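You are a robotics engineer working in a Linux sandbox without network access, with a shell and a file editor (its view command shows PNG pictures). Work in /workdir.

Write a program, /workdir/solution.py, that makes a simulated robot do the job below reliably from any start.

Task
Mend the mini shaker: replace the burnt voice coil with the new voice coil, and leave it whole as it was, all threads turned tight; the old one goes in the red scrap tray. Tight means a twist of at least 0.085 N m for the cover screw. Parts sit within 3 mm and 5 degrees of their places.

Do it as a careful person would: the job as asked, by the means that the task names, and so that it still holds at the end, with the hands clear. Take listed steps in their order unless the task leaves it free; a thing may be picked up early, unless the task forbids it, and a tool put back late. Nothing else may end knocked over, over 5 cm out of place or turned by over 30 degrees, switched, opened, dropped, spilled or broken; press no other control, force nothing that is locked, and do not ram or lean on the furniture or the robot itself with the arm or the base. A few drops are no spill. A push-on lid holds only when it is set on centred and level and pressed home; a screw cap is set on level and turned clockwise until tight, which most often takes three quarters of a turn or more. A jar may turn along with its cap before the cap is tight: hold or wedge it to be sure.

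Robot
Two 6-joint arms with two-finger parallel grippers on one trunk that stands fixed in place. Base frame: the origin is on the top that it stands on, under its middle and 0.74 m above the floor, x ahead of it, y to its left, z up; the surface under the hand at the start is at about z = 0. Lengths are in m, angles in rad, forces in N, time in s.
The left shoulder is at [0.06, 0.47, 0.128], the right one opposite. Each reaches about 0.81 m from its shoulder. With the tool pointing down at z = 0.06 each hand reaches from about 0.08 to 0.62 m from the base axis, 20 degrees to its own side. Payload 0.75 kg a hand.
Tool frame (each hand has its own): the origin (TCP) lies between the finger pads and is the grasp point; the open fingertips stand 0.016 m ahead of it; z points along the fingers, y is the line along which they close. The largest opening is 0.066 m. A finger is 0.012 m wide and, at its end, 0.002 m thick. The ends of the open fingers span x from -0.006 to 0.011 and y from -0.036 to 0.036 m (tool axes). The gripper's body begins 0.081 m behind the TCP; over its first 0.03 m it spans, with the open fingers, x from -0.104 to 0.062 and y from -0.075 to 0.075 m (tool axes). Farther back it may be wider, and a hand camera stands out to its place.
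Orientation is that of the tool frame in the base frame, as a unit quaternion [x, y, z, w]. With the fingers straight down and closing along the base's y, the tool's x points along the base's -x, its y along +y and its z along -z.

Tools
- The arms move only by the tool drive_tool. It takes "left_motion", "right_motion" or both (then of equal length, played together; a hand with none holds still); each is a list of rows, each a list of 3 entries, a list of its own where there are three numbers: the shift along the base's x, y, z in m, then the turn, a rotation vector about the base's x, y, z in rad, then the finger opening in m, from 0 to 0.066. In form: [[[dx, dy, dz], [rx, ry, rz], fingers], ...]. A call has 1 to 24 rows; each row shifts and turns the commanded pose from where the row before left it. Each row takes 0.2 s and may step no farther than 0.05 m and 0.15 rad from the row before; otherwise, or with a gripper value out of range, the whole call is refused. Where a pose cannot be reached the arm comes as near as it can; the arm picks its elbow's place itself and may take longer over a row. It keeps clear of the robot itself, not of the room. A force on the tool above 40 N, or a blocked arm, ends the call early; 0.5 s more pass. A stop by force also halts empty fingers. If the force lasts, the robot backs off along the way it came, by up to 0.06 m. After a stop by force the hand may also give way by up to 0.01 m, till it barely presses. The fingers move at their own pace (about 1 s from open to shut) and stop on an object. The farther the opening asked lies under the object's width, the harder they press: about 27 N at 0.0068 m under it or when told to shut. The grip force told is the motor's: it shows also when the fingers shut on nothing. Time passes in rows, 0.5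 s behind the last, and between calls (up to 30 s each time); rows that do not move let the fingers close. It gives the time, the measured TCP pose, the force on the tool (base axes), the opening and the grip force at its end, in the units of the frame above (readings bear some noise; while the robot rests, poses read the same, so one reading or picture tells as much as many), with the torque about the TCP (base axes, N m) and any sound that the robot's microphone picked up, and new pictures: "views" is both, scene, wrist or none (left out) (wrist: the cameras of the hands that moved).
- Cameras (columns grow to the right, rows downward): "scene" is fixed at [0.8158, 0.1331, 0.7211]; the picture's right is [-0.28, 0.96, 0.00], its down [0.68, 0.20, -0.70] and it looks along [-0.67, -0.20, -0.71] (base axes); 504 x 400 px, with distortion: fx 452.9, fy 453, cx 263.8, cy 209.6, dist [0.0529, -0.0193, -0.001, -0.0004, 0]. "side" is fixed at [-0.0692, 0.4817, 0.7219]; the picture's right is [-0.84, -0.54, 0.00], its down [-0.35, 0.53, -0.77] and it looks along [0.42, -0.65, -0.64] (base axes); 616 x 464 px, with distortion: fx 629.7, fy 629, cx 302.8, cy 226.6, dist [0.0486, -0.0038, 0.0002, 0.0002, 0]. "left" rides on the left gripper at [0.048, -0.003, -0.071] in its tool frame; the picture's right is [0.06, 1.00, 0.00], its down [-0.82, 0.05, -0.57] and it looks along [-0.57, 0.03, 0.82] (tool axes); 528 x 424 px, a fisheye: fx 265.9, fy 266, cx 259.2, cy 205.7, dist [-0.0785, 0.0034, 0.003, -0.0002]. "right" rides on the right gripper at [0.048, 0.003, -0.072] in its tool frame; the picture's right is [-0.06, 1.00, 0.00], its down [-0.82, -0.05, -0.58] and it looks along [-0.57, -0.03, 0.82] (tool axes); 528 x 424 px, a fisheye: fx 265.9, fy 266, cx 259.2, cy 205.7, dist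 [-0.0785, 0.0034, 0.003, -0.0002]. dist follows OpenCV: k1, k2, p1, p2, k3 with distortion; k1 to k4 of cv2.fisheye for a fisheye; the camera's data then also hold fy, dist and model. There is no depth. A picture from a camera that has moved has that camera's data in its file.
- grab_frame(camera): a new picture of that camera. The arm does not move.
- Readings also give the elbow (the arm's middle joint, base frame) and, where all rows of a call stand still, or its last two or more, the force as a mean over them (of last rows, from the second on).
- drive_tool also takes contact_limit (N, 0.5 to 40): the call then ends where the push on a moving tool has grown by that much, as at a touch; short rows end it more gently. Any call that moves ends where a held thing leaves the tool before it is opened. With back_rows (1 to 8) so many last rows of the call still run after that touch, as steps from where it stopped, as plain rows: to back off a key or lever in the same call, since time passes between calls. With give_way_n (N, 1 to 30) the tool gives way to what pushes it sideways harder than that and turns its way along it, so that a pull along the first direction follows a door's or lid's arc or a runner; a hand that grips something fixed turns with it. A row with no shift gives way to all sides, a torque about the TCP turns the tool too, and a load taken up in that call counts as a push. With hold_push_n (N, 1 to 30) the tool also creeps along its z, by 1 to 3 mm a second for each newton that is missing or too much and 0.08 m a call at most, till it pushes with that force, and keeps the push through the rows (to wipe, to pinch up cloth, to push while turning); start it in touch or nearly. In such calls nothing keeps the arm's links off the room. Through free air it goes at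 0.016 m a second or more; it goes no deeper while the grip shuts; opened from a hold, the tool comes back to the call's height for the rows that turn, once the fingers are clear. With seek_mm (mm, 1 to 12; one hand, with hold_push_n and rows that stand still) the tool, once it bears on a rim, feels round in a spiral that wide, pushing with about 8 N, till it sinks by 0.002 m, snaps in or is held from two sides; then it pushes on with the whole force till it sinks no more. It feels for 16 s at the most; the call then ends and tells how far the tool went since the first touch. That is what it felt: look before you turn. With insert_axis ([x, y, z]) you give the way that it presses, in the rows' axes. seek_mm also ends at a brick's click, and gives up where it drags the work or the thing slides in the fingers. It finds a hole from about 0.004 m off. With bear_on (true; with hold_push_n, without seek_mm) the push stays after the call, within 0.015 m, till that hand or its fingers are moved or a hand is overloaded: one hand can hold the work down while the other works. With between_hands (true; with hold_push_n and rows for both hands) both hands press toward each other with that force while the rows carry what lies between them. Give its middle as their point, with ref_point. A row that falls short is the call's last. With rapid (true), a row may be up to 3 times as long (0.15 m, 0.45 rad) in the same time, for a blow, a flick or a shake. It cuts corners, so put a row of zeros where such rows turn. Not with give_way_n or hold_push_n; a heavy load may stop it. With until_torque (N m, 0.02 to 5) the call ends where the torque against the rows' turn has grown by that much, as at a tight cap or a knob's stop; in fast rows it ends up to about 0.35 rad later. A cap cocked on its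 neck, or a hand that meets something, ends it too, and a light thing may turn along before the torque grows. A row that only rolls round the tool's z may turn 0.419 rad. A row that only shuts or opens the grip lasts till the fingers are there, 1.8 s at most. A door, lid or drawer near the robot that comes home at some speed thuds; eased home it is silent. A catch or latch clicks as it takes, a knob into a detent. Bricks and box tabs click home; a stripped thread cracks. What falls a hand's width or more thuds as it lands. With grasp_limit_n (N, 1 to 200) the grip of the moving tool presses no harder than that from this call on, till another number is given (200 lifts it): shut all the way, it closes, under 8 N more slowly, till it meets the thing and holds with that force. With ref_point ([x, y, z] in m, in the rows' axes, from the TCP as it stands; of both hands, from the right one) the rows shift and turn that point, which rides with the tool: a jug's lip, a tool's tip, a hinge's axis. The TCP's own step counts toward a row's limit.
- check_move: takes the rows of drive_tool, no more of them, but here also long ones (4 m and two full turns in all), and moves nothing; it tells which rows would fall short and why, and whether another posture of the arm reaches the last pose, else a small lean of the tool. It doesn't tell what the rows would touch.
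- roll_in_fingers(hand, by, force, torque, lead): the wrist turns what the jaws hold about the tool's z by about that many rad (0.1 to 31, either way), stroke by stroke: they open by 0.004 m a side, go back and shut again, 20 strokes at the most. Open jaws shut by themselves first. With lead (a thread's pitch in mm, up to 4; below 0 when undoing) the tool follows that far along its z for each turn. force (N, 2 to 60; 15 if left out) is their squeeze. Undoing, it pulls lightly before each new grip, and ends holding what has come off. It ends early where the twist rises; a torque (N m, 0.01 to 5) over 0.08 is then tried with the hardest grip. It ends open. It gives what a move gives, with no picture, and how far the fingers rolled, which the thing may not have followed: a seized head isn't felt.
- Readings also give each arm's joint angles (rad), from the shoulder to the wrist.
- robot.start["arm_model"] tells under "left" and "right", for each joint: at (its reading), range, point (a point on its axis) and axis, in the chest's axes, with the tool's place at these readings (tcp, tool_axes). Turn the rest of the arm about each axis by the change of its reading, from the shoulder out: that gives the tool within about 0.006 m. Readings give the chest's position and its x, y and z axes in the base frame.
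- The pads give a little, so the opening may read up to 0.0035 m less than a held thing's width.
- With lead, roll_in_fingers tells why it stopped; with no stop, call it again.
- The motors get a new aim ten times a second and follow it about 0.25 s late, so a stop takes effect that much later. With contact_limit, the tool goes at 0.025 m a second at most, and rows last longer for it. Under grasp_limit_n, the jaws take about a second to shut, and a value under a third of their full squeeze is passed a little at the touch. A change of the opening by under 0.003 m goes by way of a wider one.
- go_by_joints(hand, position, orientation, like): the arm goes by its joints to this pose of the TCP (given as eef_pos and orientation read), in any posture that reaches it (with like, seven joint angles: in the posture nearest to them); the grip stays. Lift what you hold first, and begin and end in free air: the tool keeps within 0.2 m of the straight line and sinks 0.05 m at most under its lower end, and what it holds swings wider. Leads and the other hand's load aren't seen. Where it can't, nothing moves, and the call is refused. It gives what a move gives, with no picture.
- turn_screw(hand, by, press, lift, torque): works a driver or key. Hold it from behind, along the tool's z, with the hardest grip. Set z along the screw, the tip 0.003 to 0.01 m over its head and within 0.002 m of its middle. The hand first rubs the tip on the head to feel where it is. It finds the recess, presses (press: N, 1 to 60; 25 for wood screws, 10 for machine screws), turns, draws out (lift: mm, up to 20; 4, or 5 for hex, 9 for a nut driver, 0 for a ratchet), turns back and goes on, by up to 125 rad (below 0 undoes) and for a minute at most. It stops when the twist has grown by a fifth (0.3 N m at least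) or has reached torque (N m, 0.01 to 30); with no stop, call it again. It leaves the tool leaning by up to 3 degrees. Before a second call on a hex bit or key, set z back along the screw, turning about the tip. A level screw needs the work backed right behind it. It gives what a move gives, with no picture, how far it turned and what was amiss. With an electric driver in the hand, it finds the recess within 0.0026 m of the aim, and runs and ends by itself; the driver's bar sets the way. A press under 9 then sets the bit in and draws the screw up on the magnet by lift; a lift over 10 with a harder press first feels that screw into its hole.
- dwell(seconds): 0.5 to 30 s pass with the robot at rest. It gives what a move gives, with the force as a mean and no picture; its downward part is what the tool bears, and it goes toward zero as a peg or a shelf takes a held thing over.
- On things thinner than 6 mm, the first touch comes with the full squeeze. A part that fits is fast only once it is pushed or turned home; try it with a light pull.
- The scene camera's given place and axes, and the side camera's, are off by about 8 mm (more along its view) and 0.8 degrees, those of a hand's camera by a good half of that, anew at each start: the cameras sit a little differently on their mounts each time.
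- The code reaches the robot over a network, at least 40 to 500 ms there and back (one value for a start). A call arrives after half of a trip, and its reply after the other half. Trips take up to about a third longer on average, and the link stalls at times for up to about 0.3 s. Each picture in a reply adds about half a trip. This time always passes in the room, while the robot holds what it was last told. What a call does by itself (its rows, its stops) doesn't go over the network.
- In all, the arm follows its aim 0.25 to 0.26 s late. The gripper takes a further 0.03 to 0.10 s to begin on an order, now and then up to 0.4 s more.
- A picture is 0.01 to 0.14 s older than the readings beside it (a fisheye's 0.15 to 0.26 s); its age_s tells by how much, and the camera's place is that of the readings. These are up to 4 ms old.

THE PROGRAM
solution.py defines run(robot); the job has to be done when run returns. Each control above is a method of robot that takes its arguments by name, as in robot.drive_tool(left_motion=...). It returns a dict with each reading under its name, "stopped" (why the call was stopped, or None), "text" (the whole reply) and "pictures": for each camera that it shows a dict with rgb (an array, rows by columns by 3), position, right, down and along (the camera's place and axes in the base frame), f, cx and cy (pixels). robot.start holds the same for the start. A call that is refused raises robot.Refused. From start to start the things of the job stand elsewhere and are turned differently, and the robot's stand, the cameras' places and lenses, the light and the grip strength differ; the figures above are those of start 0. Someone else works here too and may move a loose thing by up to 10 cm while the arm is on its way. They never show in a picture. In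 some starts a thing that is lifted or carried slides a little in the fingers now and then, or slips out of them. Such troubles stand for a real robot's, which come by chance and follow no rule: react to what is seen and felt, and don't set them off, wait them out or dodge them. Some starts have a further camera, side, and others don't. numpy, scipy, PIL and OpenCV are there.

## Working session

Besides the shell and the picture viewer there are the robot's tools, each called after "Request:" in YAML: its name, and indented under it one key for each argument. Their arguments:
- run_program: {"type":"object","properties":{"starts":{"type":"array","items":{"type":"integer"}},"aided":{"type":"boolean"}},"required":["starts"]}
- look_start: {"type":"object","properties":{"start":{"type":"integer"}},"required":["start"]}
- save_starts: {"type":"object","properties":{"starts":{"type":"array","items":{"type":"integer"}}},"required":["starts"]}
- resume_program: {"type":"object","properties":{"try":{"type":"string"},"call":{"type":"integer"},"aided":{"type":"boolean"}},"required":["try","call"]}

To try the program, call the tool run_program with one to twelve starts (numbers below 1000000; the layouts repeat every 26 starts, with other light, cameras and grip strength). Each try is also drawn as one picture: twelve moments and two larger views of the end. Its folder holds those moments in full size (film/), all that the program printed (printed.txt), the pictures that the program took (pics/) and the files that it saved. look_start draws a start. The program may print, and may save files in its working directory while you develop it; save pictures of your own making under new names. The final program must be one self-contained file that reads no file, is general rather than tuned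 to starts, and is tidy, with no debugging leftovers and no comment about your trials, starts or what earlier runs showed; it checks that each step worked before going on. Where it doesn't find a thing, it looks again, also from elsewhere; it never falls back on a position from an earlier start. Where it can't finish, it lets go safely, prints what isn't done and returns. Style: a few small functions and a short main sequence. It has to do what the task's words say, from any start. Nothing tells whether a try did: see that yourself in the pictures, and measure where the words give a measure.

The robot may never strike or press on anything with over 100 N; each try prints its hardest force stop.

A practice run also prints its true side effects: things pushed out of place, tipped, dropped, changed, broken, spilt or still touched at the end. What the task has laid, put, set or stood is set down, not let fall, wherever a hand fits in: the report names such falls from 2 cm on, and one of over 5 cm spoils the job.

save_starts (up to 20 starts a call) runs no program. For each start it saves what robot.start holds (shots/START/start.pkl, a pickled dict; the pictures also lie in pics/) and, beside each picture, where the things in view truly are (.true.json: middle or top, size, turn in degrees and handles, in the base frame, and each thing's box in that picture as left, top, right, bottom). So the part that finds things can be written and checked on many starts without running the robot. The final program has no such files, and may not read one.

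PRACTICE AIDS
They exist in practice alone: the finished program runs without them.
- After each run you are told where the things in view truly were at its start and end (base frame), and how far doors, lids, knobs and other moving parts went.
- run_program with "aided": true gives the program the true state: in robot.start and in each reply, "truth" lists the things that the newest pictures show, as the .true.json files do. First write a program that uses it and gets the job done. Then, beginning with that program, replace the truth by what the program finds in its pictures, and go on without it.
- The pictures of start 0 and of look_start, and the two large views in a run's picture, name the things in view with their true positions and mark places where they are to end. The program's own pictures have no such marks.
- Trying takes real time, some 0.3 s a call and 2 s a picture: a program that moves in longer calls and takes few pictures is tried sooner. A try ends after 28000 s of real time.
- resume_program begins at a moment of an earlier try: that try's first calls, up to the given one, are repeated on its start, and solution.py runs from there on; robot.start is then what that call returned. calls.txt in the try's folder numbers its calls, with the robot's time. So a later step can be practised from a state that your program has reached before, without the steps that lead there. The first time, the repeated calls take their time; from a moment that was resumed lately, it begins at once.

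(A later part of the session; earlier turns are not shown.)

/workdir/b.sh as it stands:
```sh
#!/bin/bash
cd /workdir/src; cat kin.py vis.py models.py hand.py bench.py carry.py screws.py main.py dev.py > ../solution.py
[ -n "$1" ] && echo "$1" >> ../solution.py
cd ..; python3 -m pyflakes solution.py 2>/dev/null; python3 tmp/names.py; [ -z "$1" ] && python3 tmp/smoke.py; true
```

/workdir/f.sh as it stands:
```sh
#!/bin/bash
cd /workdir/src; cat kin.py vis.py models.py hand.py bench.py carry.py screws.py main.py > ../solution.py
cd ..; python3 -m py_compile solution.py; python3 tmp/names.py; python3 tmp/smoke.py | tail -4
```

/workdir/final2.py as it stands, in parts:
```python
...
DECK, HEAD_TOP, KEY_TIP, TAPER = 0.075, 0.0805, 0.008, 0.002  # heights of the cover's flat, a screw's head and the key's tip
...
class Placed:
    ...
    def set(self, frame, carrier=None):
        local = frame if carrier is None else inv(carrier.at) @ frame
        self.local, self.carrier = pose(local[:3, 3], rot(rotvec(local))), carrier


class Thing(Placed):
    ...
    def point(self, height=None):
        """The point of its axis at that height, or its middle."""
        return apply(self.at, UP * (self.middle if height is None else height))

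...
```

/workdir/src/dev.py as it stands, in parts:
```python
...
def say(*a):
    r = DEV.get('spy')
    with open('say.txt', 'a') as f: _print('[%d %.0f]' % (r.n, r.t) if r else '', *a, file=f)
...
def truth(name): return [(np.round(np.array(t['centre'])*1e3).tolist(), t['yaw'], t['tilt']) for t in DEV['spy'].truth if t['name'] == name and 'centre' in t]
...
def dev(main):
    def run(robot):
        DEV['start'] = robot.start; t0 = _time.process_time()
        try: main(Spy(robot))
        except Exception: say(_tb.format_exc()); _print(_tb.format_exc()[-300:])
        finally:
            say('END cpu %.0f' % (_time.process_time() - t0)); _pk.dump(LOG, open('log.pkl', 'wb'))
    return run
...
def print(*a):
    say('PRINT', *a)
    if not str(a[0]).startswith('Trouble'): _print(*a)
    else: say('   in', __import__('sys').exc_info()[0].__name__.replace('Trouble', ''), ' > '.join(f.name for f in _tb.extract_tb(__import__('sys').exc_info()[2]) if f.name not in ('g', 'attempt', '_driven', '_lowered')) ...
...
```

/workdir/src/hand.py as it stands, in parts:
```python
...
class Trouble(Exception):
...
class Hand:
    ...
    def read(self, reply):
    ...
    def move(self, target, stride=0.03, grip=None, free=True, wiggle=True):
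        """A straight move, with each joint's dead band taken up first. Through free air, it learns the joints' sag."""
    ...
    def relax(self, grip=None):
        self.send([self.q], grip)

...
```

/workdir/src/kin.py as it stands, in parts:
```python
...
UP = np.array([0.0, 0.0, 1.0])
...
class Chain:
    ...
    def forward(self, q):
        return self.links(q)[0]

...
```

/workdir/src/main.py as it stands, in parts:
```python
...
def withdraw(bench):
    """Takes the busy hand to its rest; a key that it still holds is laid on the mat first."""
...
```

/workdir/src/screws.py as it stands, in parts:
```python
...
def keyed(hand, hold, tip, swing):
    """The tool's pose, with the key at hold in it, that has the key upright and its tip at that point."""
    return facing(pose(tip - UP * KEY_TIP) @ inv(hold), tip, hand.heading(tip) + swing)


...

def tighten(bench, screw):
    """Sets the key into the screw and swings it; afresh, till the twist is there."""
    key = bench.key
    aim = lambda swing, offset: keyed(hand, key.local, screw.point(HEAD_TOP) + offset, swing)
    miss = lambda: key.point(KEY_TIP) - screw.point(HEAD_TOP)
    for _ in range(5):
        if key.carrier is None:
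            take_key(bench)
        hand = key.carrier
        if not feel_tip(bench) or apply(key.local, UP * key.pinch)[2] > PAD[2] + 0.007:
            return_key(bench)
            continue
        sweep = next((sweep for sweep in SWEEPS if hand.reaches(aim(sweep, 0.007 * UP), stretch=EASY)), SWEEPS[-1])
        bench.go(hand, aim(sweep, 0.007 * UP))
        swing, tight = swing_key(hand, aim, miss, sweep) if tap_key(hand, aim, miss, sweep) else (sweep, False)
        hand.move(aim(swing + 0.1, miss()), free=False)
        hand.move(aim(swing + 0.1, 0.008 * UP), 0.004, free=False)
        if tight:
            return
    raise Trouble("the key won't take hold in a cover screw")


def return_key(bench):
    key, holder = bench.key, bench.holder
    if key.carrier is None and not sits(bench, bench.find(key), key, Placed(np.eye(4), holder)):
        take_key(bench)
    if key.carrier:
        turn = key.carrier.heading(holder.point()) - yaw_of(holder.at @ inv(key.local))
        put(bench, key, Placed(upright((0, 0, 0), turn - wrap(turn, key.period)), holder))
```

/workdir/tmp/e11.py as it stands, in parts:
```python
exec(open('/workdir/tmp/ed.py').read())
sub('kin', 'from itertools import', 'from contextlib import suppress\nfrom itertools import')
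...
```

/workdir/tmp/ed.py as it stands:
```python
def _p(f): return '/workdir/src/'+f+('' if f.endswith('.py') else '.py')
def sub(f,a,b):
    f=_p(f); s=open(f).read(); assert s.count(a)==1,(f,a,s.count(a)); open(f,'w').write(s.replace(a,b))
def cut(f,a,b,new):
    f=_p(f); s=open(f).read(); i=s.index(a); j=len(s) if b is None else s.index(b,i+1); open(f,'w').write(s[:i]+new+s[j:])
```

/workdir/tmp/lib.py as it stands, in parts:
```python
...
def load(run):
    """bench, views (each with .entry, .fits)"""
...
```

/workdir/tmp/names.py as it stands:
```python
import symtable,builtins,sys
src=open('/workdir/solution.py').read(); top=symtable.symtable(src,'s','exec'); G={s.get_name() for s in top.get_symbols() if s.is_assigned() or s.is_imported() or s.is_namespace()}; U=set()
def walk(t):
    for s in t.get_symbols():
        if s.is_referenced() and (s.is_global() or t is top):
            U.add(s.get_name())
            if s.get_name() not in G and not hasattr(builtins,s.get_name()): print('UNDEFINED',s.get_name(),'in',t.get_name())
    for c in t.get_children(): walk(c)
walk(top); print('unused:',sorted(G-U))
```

Request:
run_program:
  starts: [167,11,37,193,14,24]
  aided: true

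```text
start 167: the program ran to its end; ended at 391 s after 248 calls; force stops 0; side effects: none; picture: runs/060_start167/film.png
truly, at the start (base frame, m): mini shaker body middle [0.318, 0.073, 0.038], turned -94.0 degrees; new voice coil middle [0.385, -0.199, 0.039], turned 164.0 degrees; flexure ring middle [0.318, 0.073, 0.072], turned -94.0 degrees; shaker cover middle [0.318, 0.073, 0.079], turned -94.0 degrees; cover screw middle [0.321, 0.117, 0.07], turned -94.0 degrees; cover screw middle [0.316, 0.029, 0.07], turned -94.0 degrees; burnt voice coil middle [0.318, 0.073, 0.074], turned -94.0 degrees; red scrap tray top [0.3, 0.374, 0.004], turned -97.0 degrees; red lead middle [0.412, -0.47, 0.003]; yellow lead middle [0.412, -0.494, 0.003]; green lead middle [0.412, -0.518, 0.003]; blue lead middle [0.412, -0.542, 0.003]; white lead middle [0.412, -0.566, 0.003]; t-handle hex key middle [0.305, -0.265, 0.059], turned -38.0 degrees; orange t-shirt middle [0.571, -0.327, 0.03], its own corners (two of the hem, then the upper outer ends) [[0.539, -0.338, 0.009], [0.565, -0.345, 0.001], [0.629, -0.413, 0.001], [0.544, -0.227, 0.002]], the middle of its top edge [0.615, -0.31, 0.002], 22% lying open; red plug middle [0.169, -0.472, 0.007], turned 90.0 degrees
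truly, at the end (base frame, m): mini shaker body middle [0.318, 0.073, 0.038], turned -94.0 degrees; new voice coil middle [0.384, -0.2, 0.039], turned 164.0 degrees; flexure ring middle [0.318, 0.073, 0.072], turned -94.0 degrees; shaker cover middle [0.318, 0.073, 0.079], turned -94.0 degrees; cover screw middle [0.321, 0.117, 0.07], turned -124.0 degrees; cover screw middle [0.316, 0.029, 0.07], turned -120.0 degrees; burnt voice coil middle [0.318, 0.073, 0.074], turned -94.0 degrees; red scrap tray top [0.3, 0.374, 0.004], turned -97.0 degrees; t-handle hex key middle [0.305, -0.266, 0.059], turned -37.0 degrees; red plug middle [0.169, -0.472, 0.007], turned 90.0 degrees; yellow plug middle [0.169, -0.496, 0.007], turned 90.0 degrees; red scrap tray middle [0.3, 0.374, 0.015], turned -97.0 degrees; green plug middle [0.169, -0.52, 0.007], turned 90.0 degrees; blue plug middle [0.169, -0.54, 0.007], turned -90.0 degrees; white plug middle [0.169, -0.568, 0.007], turned 90.0 degrees; blue shop towel middle [0.3, 0.538, 0.016], its own corners [[0.311, 0.576, 0.001], [0.379, 0.533, 0.019], [0.353, 0.554, 0.019], [0.178, 0.584, 0.001]], 29% lying open
The shaker is mended.

start 11: the program ran to its end; ended at 416 s after 247 calls; force stops 0; side effects: none; picture: runs/060_start11/film.png
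truly, at the start (base frame, m): mini shaker body middle [0.318, 0.073, 0.038], turned -94.0 degrees; new voice coil middle [0.385, -0.199, 0.039], turned 164.0 degrees; shaker cover middle [0.318, 0.073, 0.079], turned -94.0 degrees; cover screw middle [0.321, 0.117, 0.07], turned -94.0 degrees; cover screw middle [0.316, 0.029, 0.07], turned -94.0 degrees; burnt voice coil middle [0.318, 0.073, 0.074], turned -94.0 degrees; red scrap tray top [0.3, 0.374, 0.004], turned -97.0 degrees; red lead middle [0.412, -0.47, 0.003]; yellow lead middle [0.412, -0.494, 0.003]; green lead middle [0.412, -0.518, 0.003]; blue lead middle [0.412, -0.542, 0.003]; white lead middle [0.412, -0.566, 0.003]; red shop towel middle [0.57, 0.406, 0.023], its own corners [[0.642, 0.394, 0.011], [0.627, 0.324, 0.001], [0.598, 0.349, 0.02], [0.526, 0.506, 0.001]], 21% lying open; t-handle hex key middle [0.305, -0.265, 0.059], turned -38.0 degrees; red scrap tray middle [0.3, 0.374, 0.015], turned -97.0 degrees; orange t-shirt middle [0.571, -0.327, 0.03], its own corners (two of the hem, then the upper outer ends) [[0.539, -0.338, 0.009], [0.565, -0.345, 0.001], [0.629, -0.413, 0.001], [0.544, -0.227, 0.002]], the middle of its top edge [0.615, -0.31, 0.002], 22% lying open
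truly, at the end (base frame, m): mini shaker body middle [0.318, 0.073, 0.038], turned -94.0 degrees; new voice coil middle [0.384, -0.201, 0.039], turned 164.0 degrees; flexure ring middle [0.318, 0.073, 0.072], turned -94.0 degrees; shaker cover middle [0.318, 0.073, 0.079], turned -94.0 degrees; cover screw middle [0.321, 0.117, 0.07], turned -126.0 degrees; cover screw middle [0.316, 0.029, 0.07], turned -111.0 degrees; burnt voice coil middle [0.318, 0.073, 0.074], turned -94.0 degrees; red scrap tray top [0.3, 0.374, 0.004], turned -97.0 degrees; t-handle hex key middle [0.305, -0.267, 0.059], turned -37.0 degrees; red plug middle [0.169, -0.472, 0.007], turned 90.0 degrees; yellow plug middle [0.169, -0.496, 0.007], turned 90.0 degrees; red scrap tray middle [0.3, 0.374, 0.015], turned -97.0 degrees; green plug middle [0.169, -0.52, 0.007], turned 90.0 degrees; blue plug middle [0.169, -0.54, 0.007], turned -90.0 degrees; blue shop towel middle [0.3, 0.538, 0.016], its own corners [[0.311, 0.576, 0.001], [0.379, 0.533, 0.019], [0.353, 0.554, 0.019], [0.178, 0.584, 0.001]], 29% lying open; white plug middle [0.169, -0.568, 0.007], turned 90.0 degrees
The shaker is mended.

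start 37: the program ran to its end; ended at 549 s after 280 calls; force stops 0; side effects: none; picture: runs/060_start37/film.png
truly, at the start (base frame, m): mini shaker body middle [0.318, 0.073, 0.038], turned -94.0 degrees; new voice coil middle [0.385, -0.199, 0.039], turned 164.0 degrees; flexure ring middle [0.318, 0.073, 0.072], turned -94.0 degrees; shaker cover middle [0.318, 0.073, 0.079], turned -94.0 degrees; cover screw middle [0.321, 0.117, 0.07], turned -94.0 degrees; cover screw middle [0.316, 0.029, 0.07], turned -94.0 degrees; burnt voice coil middle [0.318, 0.073, 0.074], turned -94.0 degrees; red scrap tray top [0.3, 0.374, 0.004], turned -97.0 degrees; shaker leaflet middle [0.548, 0.002, 0.133], turned -91.0 degrees; t-handle hex key middle [0.305, -0.265, 0.059], turned -38.0 degrees; spares board middle [0.314, -0.221, 0.02], turned -128.0 degrees; red scrap tray middle [0.3, 0.374, 0.015], turned -97.0 degrees; blue shop towel middle [0.3, 0.538, 0.016], its own corners [[0.311, 0.576, 0.001], [0.379, 0.533, 0.019], [0.353, 0.554, 0.019], [0.178, 0.584, 0.001]], 29% lying open
truly, at the end (base frame, m): mini shaker body middle [0.318, 0.073, 0.038], turned -94.0 degrees; new voice coil middle [0.383, -0.201, 0.039], turned 164.0 degrees; flexure ring middle [0.318, 0.073, 0.072], turned -94.0 degrees; shaker cover middle [0.318, 0.073, 0.079], turned -94.0 degrees; cover screw middle [0.321, 0.117, 0.07], turned -134.0 degrees; cover screw middle [0.316, 0.029, 0.07], turned -136.0 degrees; burnt voice coil middle [0.318, 0.073, 0.074], turned -94.0 degrees; red scrap tray top [0.3, 0.374, 0.004], turned -97.0 degrees; t-handle hex key middle [0.304, -0.268, 0.059], turned -38.0 degrees; red plug middle [0.169, -0.472,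 0.007], turned 90.0 degrees; yellow plug middle [0.169, -0.496, 0.007], turned 90.0 degrees; red scrap tray middle [0.3, 0.374, 0.015], turned -97.0 degrees; green plug middle [0.169, -0.52, 0.007], turned 90.0 degrees; blue plug middle [0.169, -0.54, 0.007], turned -90.0 degrees; blue shop towel middle [0.3, 0.538, 0.016], its own corners [[0.311, 0.576, 0.001], [0.379, 0.533, 0.019], [0.353, 0.554, 0.019], [0.178, 0.584, 0.001]], 29% lying open; white plug middle [0.169, -0.568, 0.007], turned 90.0 degrees
The shaker is mended.

start 193: the program ran to its end; ended at 642 s after 373 calls; force stops 0; side effects: none; picture: runs/060_start193/film.png
truly, at the start (base frame, m): mini shaker body middle [0.318, 0.073, 0.038], turned -94.0 degrees; new voice coil middle [0.385, -0.199, 0.039], turned 164.0 degrees; flexure ring middle [0.318, 0.073, 0.072], turned -94.0 degrees; shaker cover middle [0.318, 0.073, 0.079], turned -94.0 degrees; cover screw middle [0.321, 0.117, 0.07], turned -94.0 degrees; cover screw middle [0.316, 0.029, 0.07], turned -94.0 degrees; burnt voice coil middle [0.318, 0.073, 0.074], turned -94.0 degrees; red scrap tray top [0.3, 0.374, 0.004], turned -97.0 degrees; red scrap tray middle [0.3, 0.374, 0.015], turned -97.0 degrees; t-handle hex key middle [0.305, -0.265, 0.059], turned -38.0 degrees; shaker leaflet middle [0.548, 0.001, 0.133], turned -91.0 degrees; spares board middle [0.314, -0.221, 0.02], turned -128.0 degrees; red shop towel middle [0.57, 0.406, 0.023], its own corners [[0.642, 0.394, 0.011], [0.627, 0.324, 0.001], [0.599, 0.349, 0.02], [0.526, 0.505, 0.001]], 21% lying open; blue shop towel middle [0.3, 0.538, 0.016], its own corners [[0.311, 0.576, 0.001], [0.379, 0.533, 0.019], [0.353, 0.553, 0.019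], [0.179, 0.584, 0.001]], 29% lying open
truly, at the end (base frame, m): mini shaker body middle [0.314, 0.061, 0.038], turned -98.0 degrees; new voice coil middle [0.384, -0.2, 0.039], turned 164.0 degrees; flexure ring middle [0.314, 0.062, 0.072], turned -104.0 degrees; shaker cover middle [0.314, 0.061, 0.079], turned -98.0 degrees; cover screw middle [0.32, 0.104, 0.07], turned -138.0 degrees; cover screw middle [0.307, 0.017, 0.07], turned -139.0 degrees; burnt voice coil middle [0.314, 0.061, 0.074], turned -98.0 degrees; red scrap tray top [0.3, 0.374, 0.004], turned -97.0 degrees; t-handle hex key middle [0.305, -0.266, 0.059], turned -38.0 degrees; red plug middle [0.169, -0.472, 0.007], turned 90.0 degrees; yellow plug middle [0.169, -0.496, 0.007], turned 90.0 degrees; red scrap tray middle [0.3, 0.374, 0.015], turned -97.0 degrees; green plug middle [0.169, -0.52, 0.007], turned 90.0 degrees; blue plug middle [0.169, -0.54, 0.007], turned -90.0 degrees; blue shop towel middle [0.3, 0.538, 0.016], its own corners [[0.311, 0.576, 0.001], [0.379, 0.533, 0.019], [0.353, 0.553, 0.019], [0.179, 0.584, 0.001]], 29% lying open; white plug middle [0.169, -0.568, 0.007], turned 90.0 degrees
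The shaker is mended.

start 14: the program ran to its end; ended at 372 s after 223 calls; force stops 0; side effects: none; picture: runs/060_start14/film.png
truly, at the start (base frame, m): mini shaker body middle [0.292, 0.062, 0.038], turned -55.0 degrees; new voice coil middle [0.304, -0.184, 0.031], turned 146.0 degrees; flexure ring middle [0.292, 0.062, 0.072], turned -55.0 degrees; shaker cover middle [0.292, 0.062, 0.079], turned -55.0 degrees; cover screw middle [0.267, 0.098, 0.07], turned -55.0 degrees; cover screw middle [0.318, 0.026, 0.07], turned -55.0 degrees; burnt voice coil middle [0.292, 0.062, 0.074], turned -55.0 degrees; red scrap tray top [0.353, 0.246, 0.004], turned -86.0 degrees; red scrap tray middle [0.353, 0.246, 0.015], turned -86.0 degrees; blue shop towel middle [0.35, 0.438, 0.016], its own corners [[0.361, 0.476, 0.001], [0.429, 0.432, 0.019], [0.403, 0.453, 0.019], [0.229, 0.484, 0.001]], 29% lying open; shaker leaflet middle [0.591, -0.053, 0.133], turned -84.0 degrees; red shop towel middle [0.62, 0.306, 0.023], its own corners [[0.692, 0.294, 0.011], [0.677, 0.224, 0.001], [0.648, 0.249, 0.02], [0.576, 0.405, 0.001]], 21% lying open; t-handle hex key middle [0.359, -0.421, 0.059], turned 17.0 degrees; spares board middle [0.329, -0.388, 0.02], turned -73.0 degrees
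truly, at the end (base frame, m): mini shaker body middle [0.292, 0.062, 0.038], turned -55.0 degrees; new voice coil middle [0.304, -0.184, 0.031], turned 146.0 degrees; flexure ring middle [0.292, 0.062, 0.072], turned -55.0 degrees; shaker cover middle [0.292, 0.062, 0.079], turned -55.0 degrees; cover screw middle [0.267, 0.098, 0.07], turned -92.0 degrees; cover screw middle [0.318, 0.026, 0.07], turned -86.0 degrees; burnt voice coil middle [0.292, 0.062, 0.074], turned -55.0 degrees; red scrap tray top [0.353, 0.246, 0.004], turned -86.0 degrees; t-handle hex key middle [0.36, -0.421, 0.059], turned 17.0 degrees; blue shop towel middle [0.35, 0.438, 0.016], its own corners [[0.361, 0.476, 0.001], [0.429, 0.432, 0.019], [0.403, 0.453, 0.019], [0.229, 0.484, 0.001]], 29% lying open; spares board middle [0.328, -0.388, 0.02], turned -74.0 degrees; red plug middle [0.219, -0.572, 0.007], turned 90.0 degrees; yellow plug middle [0.219, -0.596, 0.007], turned 90.0 degrees; red scrap tray middle [0.353, 0.246, 0.015], turned -86.0 degrees; green plug middle [0.219, -0.62, 0.007], turned 90.0 degrees; blue plug middle [0.219, -0.64, 0.007], turned -90.0 degrees
The shaker is mended.

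start 24: the program ran to its end; ended at 368 s after 202 calls; force stops 0; side effects: none; picture: runs/060_start24/film.png
truly, at the start (base frame, m): mini shaker body middle [0.301, 0.054, 0.038], turned -76.0 degrees; new voice coil middle [0.195, -0.165, 0.031], turned 99.0 degrees; flexure ring middle [0.301, 0.054, 0.072], turned -76.0 degrees; shaker cover middle [0.301, 0.054, 0.079], turned -76.0 degrees; cover screw middle [0.29, 0.096, 0.07], turned -76.0 degrees; cover screw middle [0.312, 0.011, 0.07], turned -76.0 degrees; burnt voice coil middle [0.301, 0.054, 0.074], turned -76.0 degrees; red scrap tray top [0.314, 0.234, 0.004], turned -115.0 degrees; shaker leaflet middle [0.55, 0.036, 0.133], turned -83.0 degrees; red scrap tray middle [0.314, 0.234, 0.015], turned -115.0 degrees; blue shop towel middle [0.3, 0.488, 0.016], its own corners [[0.311, 0.526, 0.001], [0.379, 0.483, 0.019], [0.353, 0.503, 0.019], [0.179, 0.534, 0.001]], 29% lying open; t-handle hex key middle [0.352, -0.346, 0.059], turned 8.0 degrees; red shop towel middle [0.57, 0.356, 0.023], its own corners [[0.642, 0.344, 0.011], [0.627, 0.274, 0.001], [0.598, 0.299, 0.02], [0.526, 0.455, 0.001]], 21% lying open; spares board middle [0.326, -0.309, 0.02], turned -82.0 degrees
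truly, at the end (base frame, m): mini shaker body middle [0.301, 0.054, 0.038], turned -76.0 degrees; new voice coil middle [0.195, -0.165, 0.031], turned 99.0 degrees; flexure ring middle [0.301, 0.054, 0.072], turned -76.0 degrees; shaker cover middle [0.301, 0.054, 0.079], turned -76.0 degrees; cover screw middle [0.29, 0.096, 0.07], turned -114.0 degrees; cover screw middle [0.312, 0.011, 0.07], turned -113.0 degrees; burnt voice coil middle [0.301, 0.054, 0.074], turned -76.0 degrees; red scrap tray top [0.314, 0.234, 0.004], turned -115.0 degrees; t-handle hex key middle [0.354, -0.345, 0.059], turned 9.0 degrees; blue shop towel middle [0.3, 0.488, 0.016], its own corners [[0.311, 0.526, 0.001], [0.379, 0.483, 0.019], [0.353, 0.503, 0.019], [0.179, 0.534, 0.001]], 29% lying open; red plug middle [0.169, -0.522, 0.007], turned 90.0 degrees; spares board middle [0.328, -0.308, 0.02], turned -81.0 degrees; yellow plug middle [0.169, -0.546, 0.007], turned 90.0 degrees; green plug middle [0.169, -0.57, 0.007], turned 90.0 degrees; blue plug middle [0.169, -0.59, 0.007], turned -90.0 degrees; red scrap tray middle [0.314, 0.234, 0.015], turned -115.0 degrees
The shaker is mended.
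```

```bash
cd /workdir; for s in 167 11 37 193 14 24; do echo "== $s"; grep -E "PRINT T|   in |SWING|SWEEP|tap_key -> F|TIP None|SOUND" runs/060_start$s/say.txt | cut -c1-130; done; python3 - <<'E'
import pickle,glob,numpy as np
L=pickle.load(open('runs/060_start193/log.pkl','rb')); last=None
for e in L:
    T=e.get('reply',{}).get('truth')
    if not T: continue
    g=lambda n:next((t for t in T if t['name']==n and 'centre' in t),None)
    b,r=g('mini shaker body'),g('flexure ring')
    if b and r:
        s=(b['centre'],b['yaw'],b['tilt'],r['yaw'])
        if s!=last: print(e['n'],e.get('who',[''])[:3],s,e['reply']['right_contact_force'])
        last=s
E
```

```text
== 167
[98 178] SWEEP 0.6
[110 199] SWING [-0.36  1.  ] from [ 0.7  1.8 -1.6] to [ 1.8  1.2 -2.9] 
[185 296] SWEEP 0.8
[198 319] SWING [-0.24  1.  ] from [-0.1  0.4 -0.6] to [-0.1 -1.5 -1.9] 
[248 391] PRINT The shaker is mended.
== 11
[100 191] SWEEP 0.7
[114 216] SWING [-0.42  1.  ] from [ 1.1  1.1 -0.9] to [ 1.7  0.4 -2.6] 
[140 256] tap_key -> False
[164 288] tap_key -> False
[197 332] SWEEP 0.8
[208 352] SWING [-0.08  1.  ] from [ 0.   0.8 -2.7] to [ 1.   1.1 -4.9] 
[247 416] PRINT The shaker is mended.
== 37
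[120 258] SWEEP 0.6
[121 260] SWING [0.52 0.  ] from [ 1.2  1.6 -0.7] to [1.5 4.3 1.3] 
[175 350] SWEEP 0.7
[191 383] SWING [-0.58  1.  ] from [ 0.5 -0.3 -0.8] to [ 1.5 -1.  -1.8] 
[224 442] SWEEP 0.8
[241 477] SWING [-0.56  1.  ] from [-0.1 -0.1 -1. ] to [ 1.2 -0.6 -1.9] 
[280 548] PRINT The shaker is mended.
== 193
[126 255] SWEEP 0.7
[127 257] SWING [0.62 0.  ] from [ 1.1  2.  -0.8] to [3.3 3.1 0.6] 
[167 316] SWEEP 0.7
[183 345] SWING [-0.58  1.  ] from [ 0.4  0.1 -0.7] to [ 0.   0.1 -1.6] 
[215 396] SWEEP 0.8
[228 421] SWING [-0.24  0.  ] from [-0.3  2.5 -1.1] to [ 0.7  3.2 -2.2] 
[277 494] SWEEP 0.8
[294 527] SWING [-0.56  1.  ] from [-0.3  0.7 -0.7] to [ 0.4  0.1 -1. ] 
[373 642] PRINT The shaker is mended.
== 14
[104 193] SWEEP 0.8
[113 208] SWING [0.08 1.  ] from [ 0.  -0.3 -1.8] to [-0.9 -0.1 -1.8] 
[167 281] SWEEP 0.8
[186 314] SWING [-0.72  1.  ] from [-0.3  0.4 -1.2] to [ 0.4  0.1 -2.6] 
[223 372] PRINT The shaker is mended.
== 24
[95 191] SWEEP 0.8
[108 215] SWING [-0.24  1.  ] from [ 0.2 -0.  -2.8] to [-0.1 -0.1 -4.6] 
[138 263] SWEEP 0.8
[150 286] SWING [-0.16  1.  ] from [ 0.8  0.5 -3. ] to [ 1.3  1.3 -2.7] 
[202 368] PRINT The shaker is mended.
1 [''] ([0.318, 0.073, 0.038], -94.0, 0, -94.0) [4.3, 2.8, 5.4]
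297 ['move', 'go', 'hover'] ([0.315, 0.067, 0.046], -98.0, 9, -98.0) [-1.6, -3.2, -22.6]
298 ['move', 'go', 'hover'] ([0.314, 0.061, 0.038], -98.0, 0, -104.0) [5.1, 9.0, 0.8]
```

```bash
cd /workdir; python3 - <<'E'
import pickle,glob,re,numpy as np
np.set_printoptions(precision=2,suppress=True)
R=[]
for d in sorted(glob.glob('runs/05[6-8]_start*')+glob.glob('runs/060_start*')):
    by={e['n']:e for e in pickle.load(open(d+'/log.pkl','rb')) if 'reply' in e}
    for m in re.finditer(r'\[(\d+) \d+\] SWING \[(.*?)\] from \[(.*?)\] to \[(.*?)\]',open(d+'/say.txt').read()):
        n=int(m[1]); es=[by.get(n+k) for k in range(3)]
        if not all(e and 'at' in e for e in es) or es[2]['who'][:2]!=['move','tighten']: continue
        F=[e['reply']['right_contact_force'] for e in es]; tw=[e['reply']['right_wrist_torque'][2] for e in es]
        z0=float(m[4].split()[2]); 
        R.append((F[2][2],round(z0+(es[2]['at'][2,3]-es[0]['at'][2,3])*1e3,1),d[5:],n,m[2],m[4],F[1],F[2],tw))
print(len(R))
for r in sorted(R)[:9]: print(r)
print(sorted(r[1] for r in R)[:25]); print(np.percentile([r[0] for r in R],[10,25,50,75]))
by={e['n']:e for e in pickle.load(open('runs/060_start193/log.pkl','rb')) if 'reply' in e}
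for n in range(290,299):
    e=by[n]; r=e['reply']; sc=[(t['yaw']) for t in r['truth'] if t['name']=='cover screw' and 'centre' in t]; k=[(t['centre'],t['yaw'],t['tilt']) for t in r['truth'] if 'hex' in t['name'] and 'centre' in t]
    print(n,e['who'][:2],r['right_contact_force'],r['right_wrist_torque'],(e['at'][:3,3]*1e3).round(1),sc,k)
E
```

```text
82
(-10.9, np.float64(-0.8), '060_start193', 294, '-0.56  1.  ', ' 0.4  0.1 -1. ', [4.4, 14.1, -0.4], [1.2, 2.1, -10.9], [0.5, -0.13, 0.21])
(-6.7, np.float64(9.3), '057_start186', 674, '-0.32  1.  ', ' 0.1  0.8 -4.1', [3.7, 7.0, -0.9], [-0.3, -0.6, -6.7], [0.41, -0.01, 0.02])
(-6.6, np.float64(8.0), '057_start181', 719, '-0.24  1.  ', '-0.1 -0.7 -3.8', [3.1, 9.5, 2.1], [0.7, -1.4, -6.6], [0.33, -0.08, 0.09])
(-6.4, np.float64(7.1), '056_start168', 781, '-0.24  1.  ', ' 2.1 -1.2 -3.8', [3.7, 11.2, 0.9], [1.9, 2.7, -6.4], [0.37, -0.11, 0.04])
(-6.4, np.float64(7.9), '058_start184', 864, '-0.16  1.  ', ' 1.   0.6 -3.2', [2.6, 2.8, -1.8], [-0.2, 1.9, -6.4], [0.28, 0.02, 0.05])
(-6.3, np.float64(6.7), '057_start196', 721, '-0.32  1.  ', '-0.6 -0.7 -2.7', [4.9, 12.2, -1.9], [0.2, 1.0, -6.3], [0.37, 0.03, 0.05])
(-6.2, np.float64(11.8), '060_start37', 121, '0.52 0.  ', '1.5 4.3 1.3', [-4.4, -6.8, -3.3], [-1.7, -2.9, -6.2], [0.05, -0.07, -0.12])
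(-6.1, np.float64(6.9), '057_start200', 675, '0.16 1.  ', ' 0.5  0.4 -4.1', [-3.9, -3.9, 1.7], [0.8, 0.8, -6.1], [0.15, -0.14, -0.06])
(-6.0, np.float64(2.0), '060_start11', 114, '-0.42  1.  ', ' 1.7  0.4 -2.6', [4.9, 16.7, 3.1], [-0.5, 1.0, -6.0], [0.12, -0.13, 0.09])
[np.float64(-0.8), np.float64(2.0), np.float64(4.0), np.float64(4.3), np.float64(4.4), np.float64(4.9), np.float64(6.1), np.float64(6.1), np.float64(6.2), np.float64(6.3), np.float64(6.5), np.float64(6.5), np.float64(6.5), np.float64(6.5), np.float64(6.6), np.float64(6.7), np.float64(6.9), np.float64(7.0), np.float64(7.0), np.float64(7.0), np.float64(7.1), np.float64(7.1), np.float64(7.1), np.float64(7.1), np.float64(7.5)]
[-6.  -5.8 -4.9 -3.1]
290 ['move', 'swing_key'] [-3.4, -6.8, 2.6] [0.01, 0.04, 0.17] [315.1  32.3 178.1] [-134.0, -120.0] [([0.315, 0.029, 0.128], 49.0, 1)]
291 ['move', 'swing_key'] [-1.4, -4.3, 1.2] [0.1, -0.13, 0.14] [315.2  32.4 178.1] [-134.0, -123.0] [([0.315, 0.029, 0.128], 46.0, 0)]
292 ['move', 'swing_key'] [0.0, -4.0, 4.4] [-0.15, 0.22, 0.18] [315.3  33.  178.2] [-134.0, -127.0] [([0.315, 0.029, 0.128], 42.0, 0)]
293 ['move', 'swing_key'] [0.4, -6.7, 0.2] [0.29, -0.03, 0.46] [315.3  32.5 178.2] [-134.0, -131.0] [([0.315, 0.029, 0.128], 38.0, 1)]
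294 ['move', 'swing_key'] [-0.5, -8.2, 0.2] [0.24, -0.11, 0.5] [315.2  33.  178.3] [-134.0, -134.0] [([0.315, 0.029, 0.128], 35.0, 0)]
295 ['move', 'tighten'] [4.4, 14.1, -0.4] [-0.11, -0.06, -0.13] [316.9  32.  178.3] [-134.0, -134.0] [([0.316, 0.029, 0.128], 37.0, 1)]
296 ['move', 'tighten'] [1.2, 2.1, -10.9] [0.37, -0.21, 0.21] [314.7  30.9 178.5] [-134.0, -134.0] [([0.315, 0.028, 0.128], 36.0, 2)]
297 ['move', 'go'] [-1.6, -3.2, -22.6] [0.15, -0.08, 0.26] [306.1  30.9 193.7] [-139.0, -139.0] [([0.307, 0.028, 0.143], 37.0, 4)]
298 ['move', 'go'] [5.1, 9.0, 0.8] [0.2, 0.09, 0.16] [ 288.5 -244.4  232.4] [-138.0, -139.0] [([0.291, -0.253, 0.183], -37.0, 8)]
```

```bash
cd /workdir; python3 - <<'E'
exec(open('tmp/ed.py').read())
sub('screws','''        hand.move(aim(swing + 0.1, miss()), free=False)
        hand.move(aim(swing + 0.1, 0.008 * UP), 0.004, free=False)
''','''        draw_key(hand, aim, miss, swing)
''')
sub('screws','''def tighten(bench, screw):''','''def draw_key(hand, aim, miss, swing):
    """Takes the twist off the key and draws it out of the socket, in which it may bind."""
    for back in (0.1, 0.15, 0.2, 0.12, 0.05, 0.17):
        hand.move(aim(swing + back, miss()), free=False)
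        hand.move(aim(swing + back, 0.008 * UP), 0.004, free=False)
        if miss()[2] > 0.0015:
            return
        hand.relax()
    raise Trouble("the key binds in a cover screw")


def tighten(bench, screw):''')
import pickle,glob,numpy as np
out=[]
for d in sorted(glob.glob('runs/05[6-8]_start*')):
    L=pickle.load(open(d+'/log.pkl','rb')); last=None
    for e in L:
        T=e.get('reply',{}).get('truth') or []
        g=lambda n:next((t for t in T if t['name']==n and 'centre' in t),None)
        b,r,c=g('mini shaker body'),g('flexure ring'),g('shaker cover')
        if b and r and c: last=((r['yaw']-b['yaw']+90)%180-90,(c['yaw']-b['yaw']+90)%180-90)
    out.append((d[-3:],last))
print(out)
E
./b.sh "def run(robot): resume('060_start193', 13)(robot)"; grep -E "KEPT|STEP" runs/060_start193/say.txt; sed -n '294p' runs/060_start193/calls.txt
```

```text
[('159', (-2.0, 0.0)), ('161', (0.0, 0.0)), ('167', (0.0, 0.0)), ('168', (-1.0, 0.0)), ('171', (0.0, 0.0)), ('177', (1.0, 0.0)), ('180', (-1.0, 0.0)), ('181', (0.0, 0.0)), ('181', (1.0, 1.0)), ('183', (0.0, 0.0)), ('184', (-1.0, 0.0)), ('186', (0.0, 0.0)), ('196', (1.0, 0.0)), ('198', (0.0, 0.0)), ('199', (0.0, 0.0)), ('200', (0.0, 0.0)), ('202', (1.0, 0.0)), ('204', (-2.0, -1.0)), ('165', (1.0, -1.0)), ('167', (1.0, 0.0)), ('168', (0.0, 0.0)), ('177', (0.0, 0.0)), ('184', (-1.0, 0.0)), ('199', (2.0, 0.0)), ('200', (2.0, 0.0)), ('203', (0.0, 0.0))]
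unused: ['DOWEL_Y', 'by_start', 'drop_key', 'last', 'omit', 'truth']
[0 0] STEP 0 wake
[32 75] KEPT 1 32
[32 75] STEP 1 survey
[53 121] KEPT 2 53
[53 121] STEP 12 g
[185 349] KEPT 13 185
[185 349] STEP 13 g
[296 531] KEPT 14 296
[296 531] STEP 14 return_key
[368 630] KEPT 15 368
[368 630] STEP 15 withdraw
294 527.2 s drive_tool
```

```bash
cd /workdir; cat > tmp/jam.txt <<'E'
def _jam(robot):
    now = robot.start; b = back(robot, '/workdir/runs/060_start193/state_13.pkl')
    e = [e for e in _pk.load(open('/workdir/runs/060_start193/log.pkl', 'rb')) if e['n'] == 294 and 'reply' in e][0]
    hand = b.right; hand.read(now); hand.sag = e['sag']; hand.command = hand.chain.forward(e['q'] + e['sag'] + e['slack'])
    for t, (local, carrier) in zip(b.things, e['things']):
        if t is b.key: t.set(local, hand)
        else: t.local, t.carrier = local, None if carrier is None else b.things[carrier]
    key, screw = b.key, b.screws[1]
    aim = lambda swing, offset: keyed(hand, key.local, screw.point(HEAD_TOP) + offset, swing)
    def miss():
        m = key.point(KEY_TIP) - screw.point(HEAD_TOP); say('miss', m * 1e3, hand.push, hand.twist, truth('cover screw'), truth('mini shaker body')); return m
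    draw_key(hand, aim, miss, -0.56)
    return_key(b); withdraw(b)
run = dev(_jam)
E
./b.sh "$(cat tmp/jam.txt)"
```

```text
unused: ['DOWEL_Y', 'by_start', 'drop_key', 'last', 'omit', 'resume']
```

Request:
resume_program:
  try: "060_start193"
  call: 294
  aided: true

```text
start 193: the program ran to its end; ended at 604 s after 49 calls; force stops 0; side effects: none; picture: runs/061_start193/film.png
truly, at the start (base frame, m): mini shaker body middle [0.318, 0.073, 0.038], turned -94.0 degrees; new voice coil middle [0.385, -0.199, 0.039], turned 164.0 degrees; flexure ring middle [0.318, 0.073, 0.072], turned -94.0 degrees; shaker cover middle [0.318, 0.073, 0.079], turned -94.0 degrees; cover screw middle [0.321, 0.117, 0.07], turned -94.0 degrees; cover screw middle [0.316, 0.029, 0.07], turned -94.0 degrees; burnt voice coil middle [0.318, 0.073, 0.074], turned -94.0 degrees; red scrap tray top [0.3, 0.374, 0.004], turned -97.0 degrees; red scrap tray middle [0.3, 0.374, 0.015], turned -97.0 degrees; t-handle hex key middle [0.305, -0.265, 0.059], turned -38.0 degrees; shaker leaflet middle [0.548, 0.001, 0.133], turned -91.0 degrees; spares board middle [0.314, -0.221, 0.02], turned -128.0 degrees; red shop towel middle [0.57, 0.406, 0.023], its own corners [[0.642, 0.394, 0.011], [0.627, 0.324, 0.001], [0.599, 0.349, 0.02], [0.526, 0.505, 0.001]], 21% lying open; blue shop towel middle [0.3, 0.538, 0.016], its own corners [[0.311, 0.576, 0.001], [0.379, 0.533, 0.019], [0.353, 0.553, 0.019], [0.179, 0.584, 0.001]], 29% lying open
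truly, at the end (base frame, m): mini shaker body middle [0.318, 0.073, 0.038], turned -94.0 degrees; new voice coil middle [0.385, -0.199, 0.039], turned 164.0 degrees; flexure ring middle [0.318, 0.073, 0.072], turned -94.0 degrees; shaker cover middle [0.318, 0.073, 0.079], turned -94.0 degrees; cover screw middle [0.321, 0.117, 0.07], turned -134.0 degrees; cover screw middle [0.316, 0.029, 0.07], turned -134.0 degrees; burnt voice coil middle [0.318, 0.073, 0.074], turned -94.0 degrees; red scrap tray top [0.3, 0.374, 0.004], turned -97.0 degrees; t-handle hex key middle [0.306, -0.265, 0.059], turned -38.0 degrees; red plug middle [0.169, -0.472, 0.007], turned 90.0 degrees; yellow plug middle [0.169, -0.496, 0.007], turned 90.0 degrees; red scrap tray middle [0.3, 0.374, 0.015], turned -97.0 degrees; green plug middle [0.169, -0.52, 0.007], turned 90.0 degrees; blue plug middle [0.169, -0.54, 0.007], turned -90.0 degrees; blue shop towel middle [0.3, 0.538, 0.016], its own corners [[0.311, 0.576, 0.001], [0.379, 0.533, 0.019], [0.353, 0.553, 0.019], [0.179, 0.584, 0.001]], 29% lying open; white plug middle [0.169, -0.568, 0.007], turned 90.0 degrees
```

```bash
cd /workdir; grep -E "miss|PRINT|Error" runs/061_start193/say.txt | cut -c1-190 | head; ./f.sh; cp solution.py final3.py; wc -l solution.py; grep -nE "say\(|DEV|pickle|open\(" solution.py
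```

```text
[0 0] miss [ 0.41  0.13 -1.04] -0.1 0.22730300205193552 [([321.0, 117.0, 70.0], -134.0, 0), ([316.0, 29.0, 70.0], -134.0, 0)] [([318.0, 73.0, 38.0], -94.0, 0)]
[2 531] miss [-3.66 -2.76 -0.73] -11.4 0.0755734319485244 [([321.0, 117.0, 70.0], -134.0, 0), ([316.0, 29.0, 70.0], -134.0, 0)] [([318.0, 73.0, 38.0], -94.0, 0)]
[3 532] miss [-3.83 -2.91 -0.53] -0.7 0.03707789944343413 [([321.0, 117.0, 70.0], -134.0, 0), ([316.0, 29.0, 70.0], -134.0, 0)] [([318.0, 73.0, 38.0], -94.0, 0)]
[5 535] miss [-1.33 -1.62  4.39] -2.6 0.045499810966861454 [([321.0, 117.0, 70.0], -134.0, 0), ([316.0, 29.0, 70.0], -134.0, 0)] [([318.0, 73.0, 38.0], -94.0, 0)]
[17 555] lowered from [-0.3 -0.  36.4] miss [ 1.1  1.5 30.9] F 6
[39 587] lowered from [ 0.1  0.2 34.9] miss [-0.1  0.4 -0. ] F 8
unused: ['DOWEL_Y', 'run']
Trouble: enough.
Trouble: enough.
Trouble: enough.
Not done: finding the shaker, looking over the bench, undoing the first screw, undoing the second screw, taking the cover off, taking the flexure ring out, scrapping the burnt coil, fitting the new coil, fitting the flexure ring, fitting the cover, running the first screw in, running the second screw in, tightening the first screw, tightening the second screw, putting the key back.
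1714 solution.py
```

```bash
cd /workdir; grep -n "DOWEL_Y" solution.py; sed -n 1,22p solution.py; grep -nE "#.*(start [0-9]|trial|run [0-9]|earlier|layout)" solution.py; awk 'length>130' solution.py | wc -l
```

```text
403:SCREW_X, DOWEL_Y, SIDES = 0.044, 0.041, (1, -1)
415:BODY += [Drum(0, s * DOWEL_Y, 0.007, 0.047, 0.067, (SLATE, NAVY)) for s in SIDES]
419:COVER += [Drum(0, s * DOWEL_Y, 0.0071, 0.067, 0.073, (WHITE, PALE)) for s in SIDES]
"""Mends the mini shaker: swaps its burnt voice coil for the new one and scraps the old.

Every thing is found by fitting a model of it to the hand cameras' pictures, and is looked at again after each
move. The fingers run the cover screws up and down; the hex key tightens them. The job's steps are in run().
"""
from contextlib import suppress
from itertools import chain, islice, product

import cv2
import numpy as np
from scipy import ndimage
from scipy.optimize import least_squares
from scipy.spatial import ConvexHull
from scipy.spatial.transform import Rotation

# ---------------------------------------------------------------- rigid motions

UP = np.array([0.0, 0.0, 1.0])


def rot(vector):
    return Rotation.from_rotvec(vector).as_matrix()
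0
```

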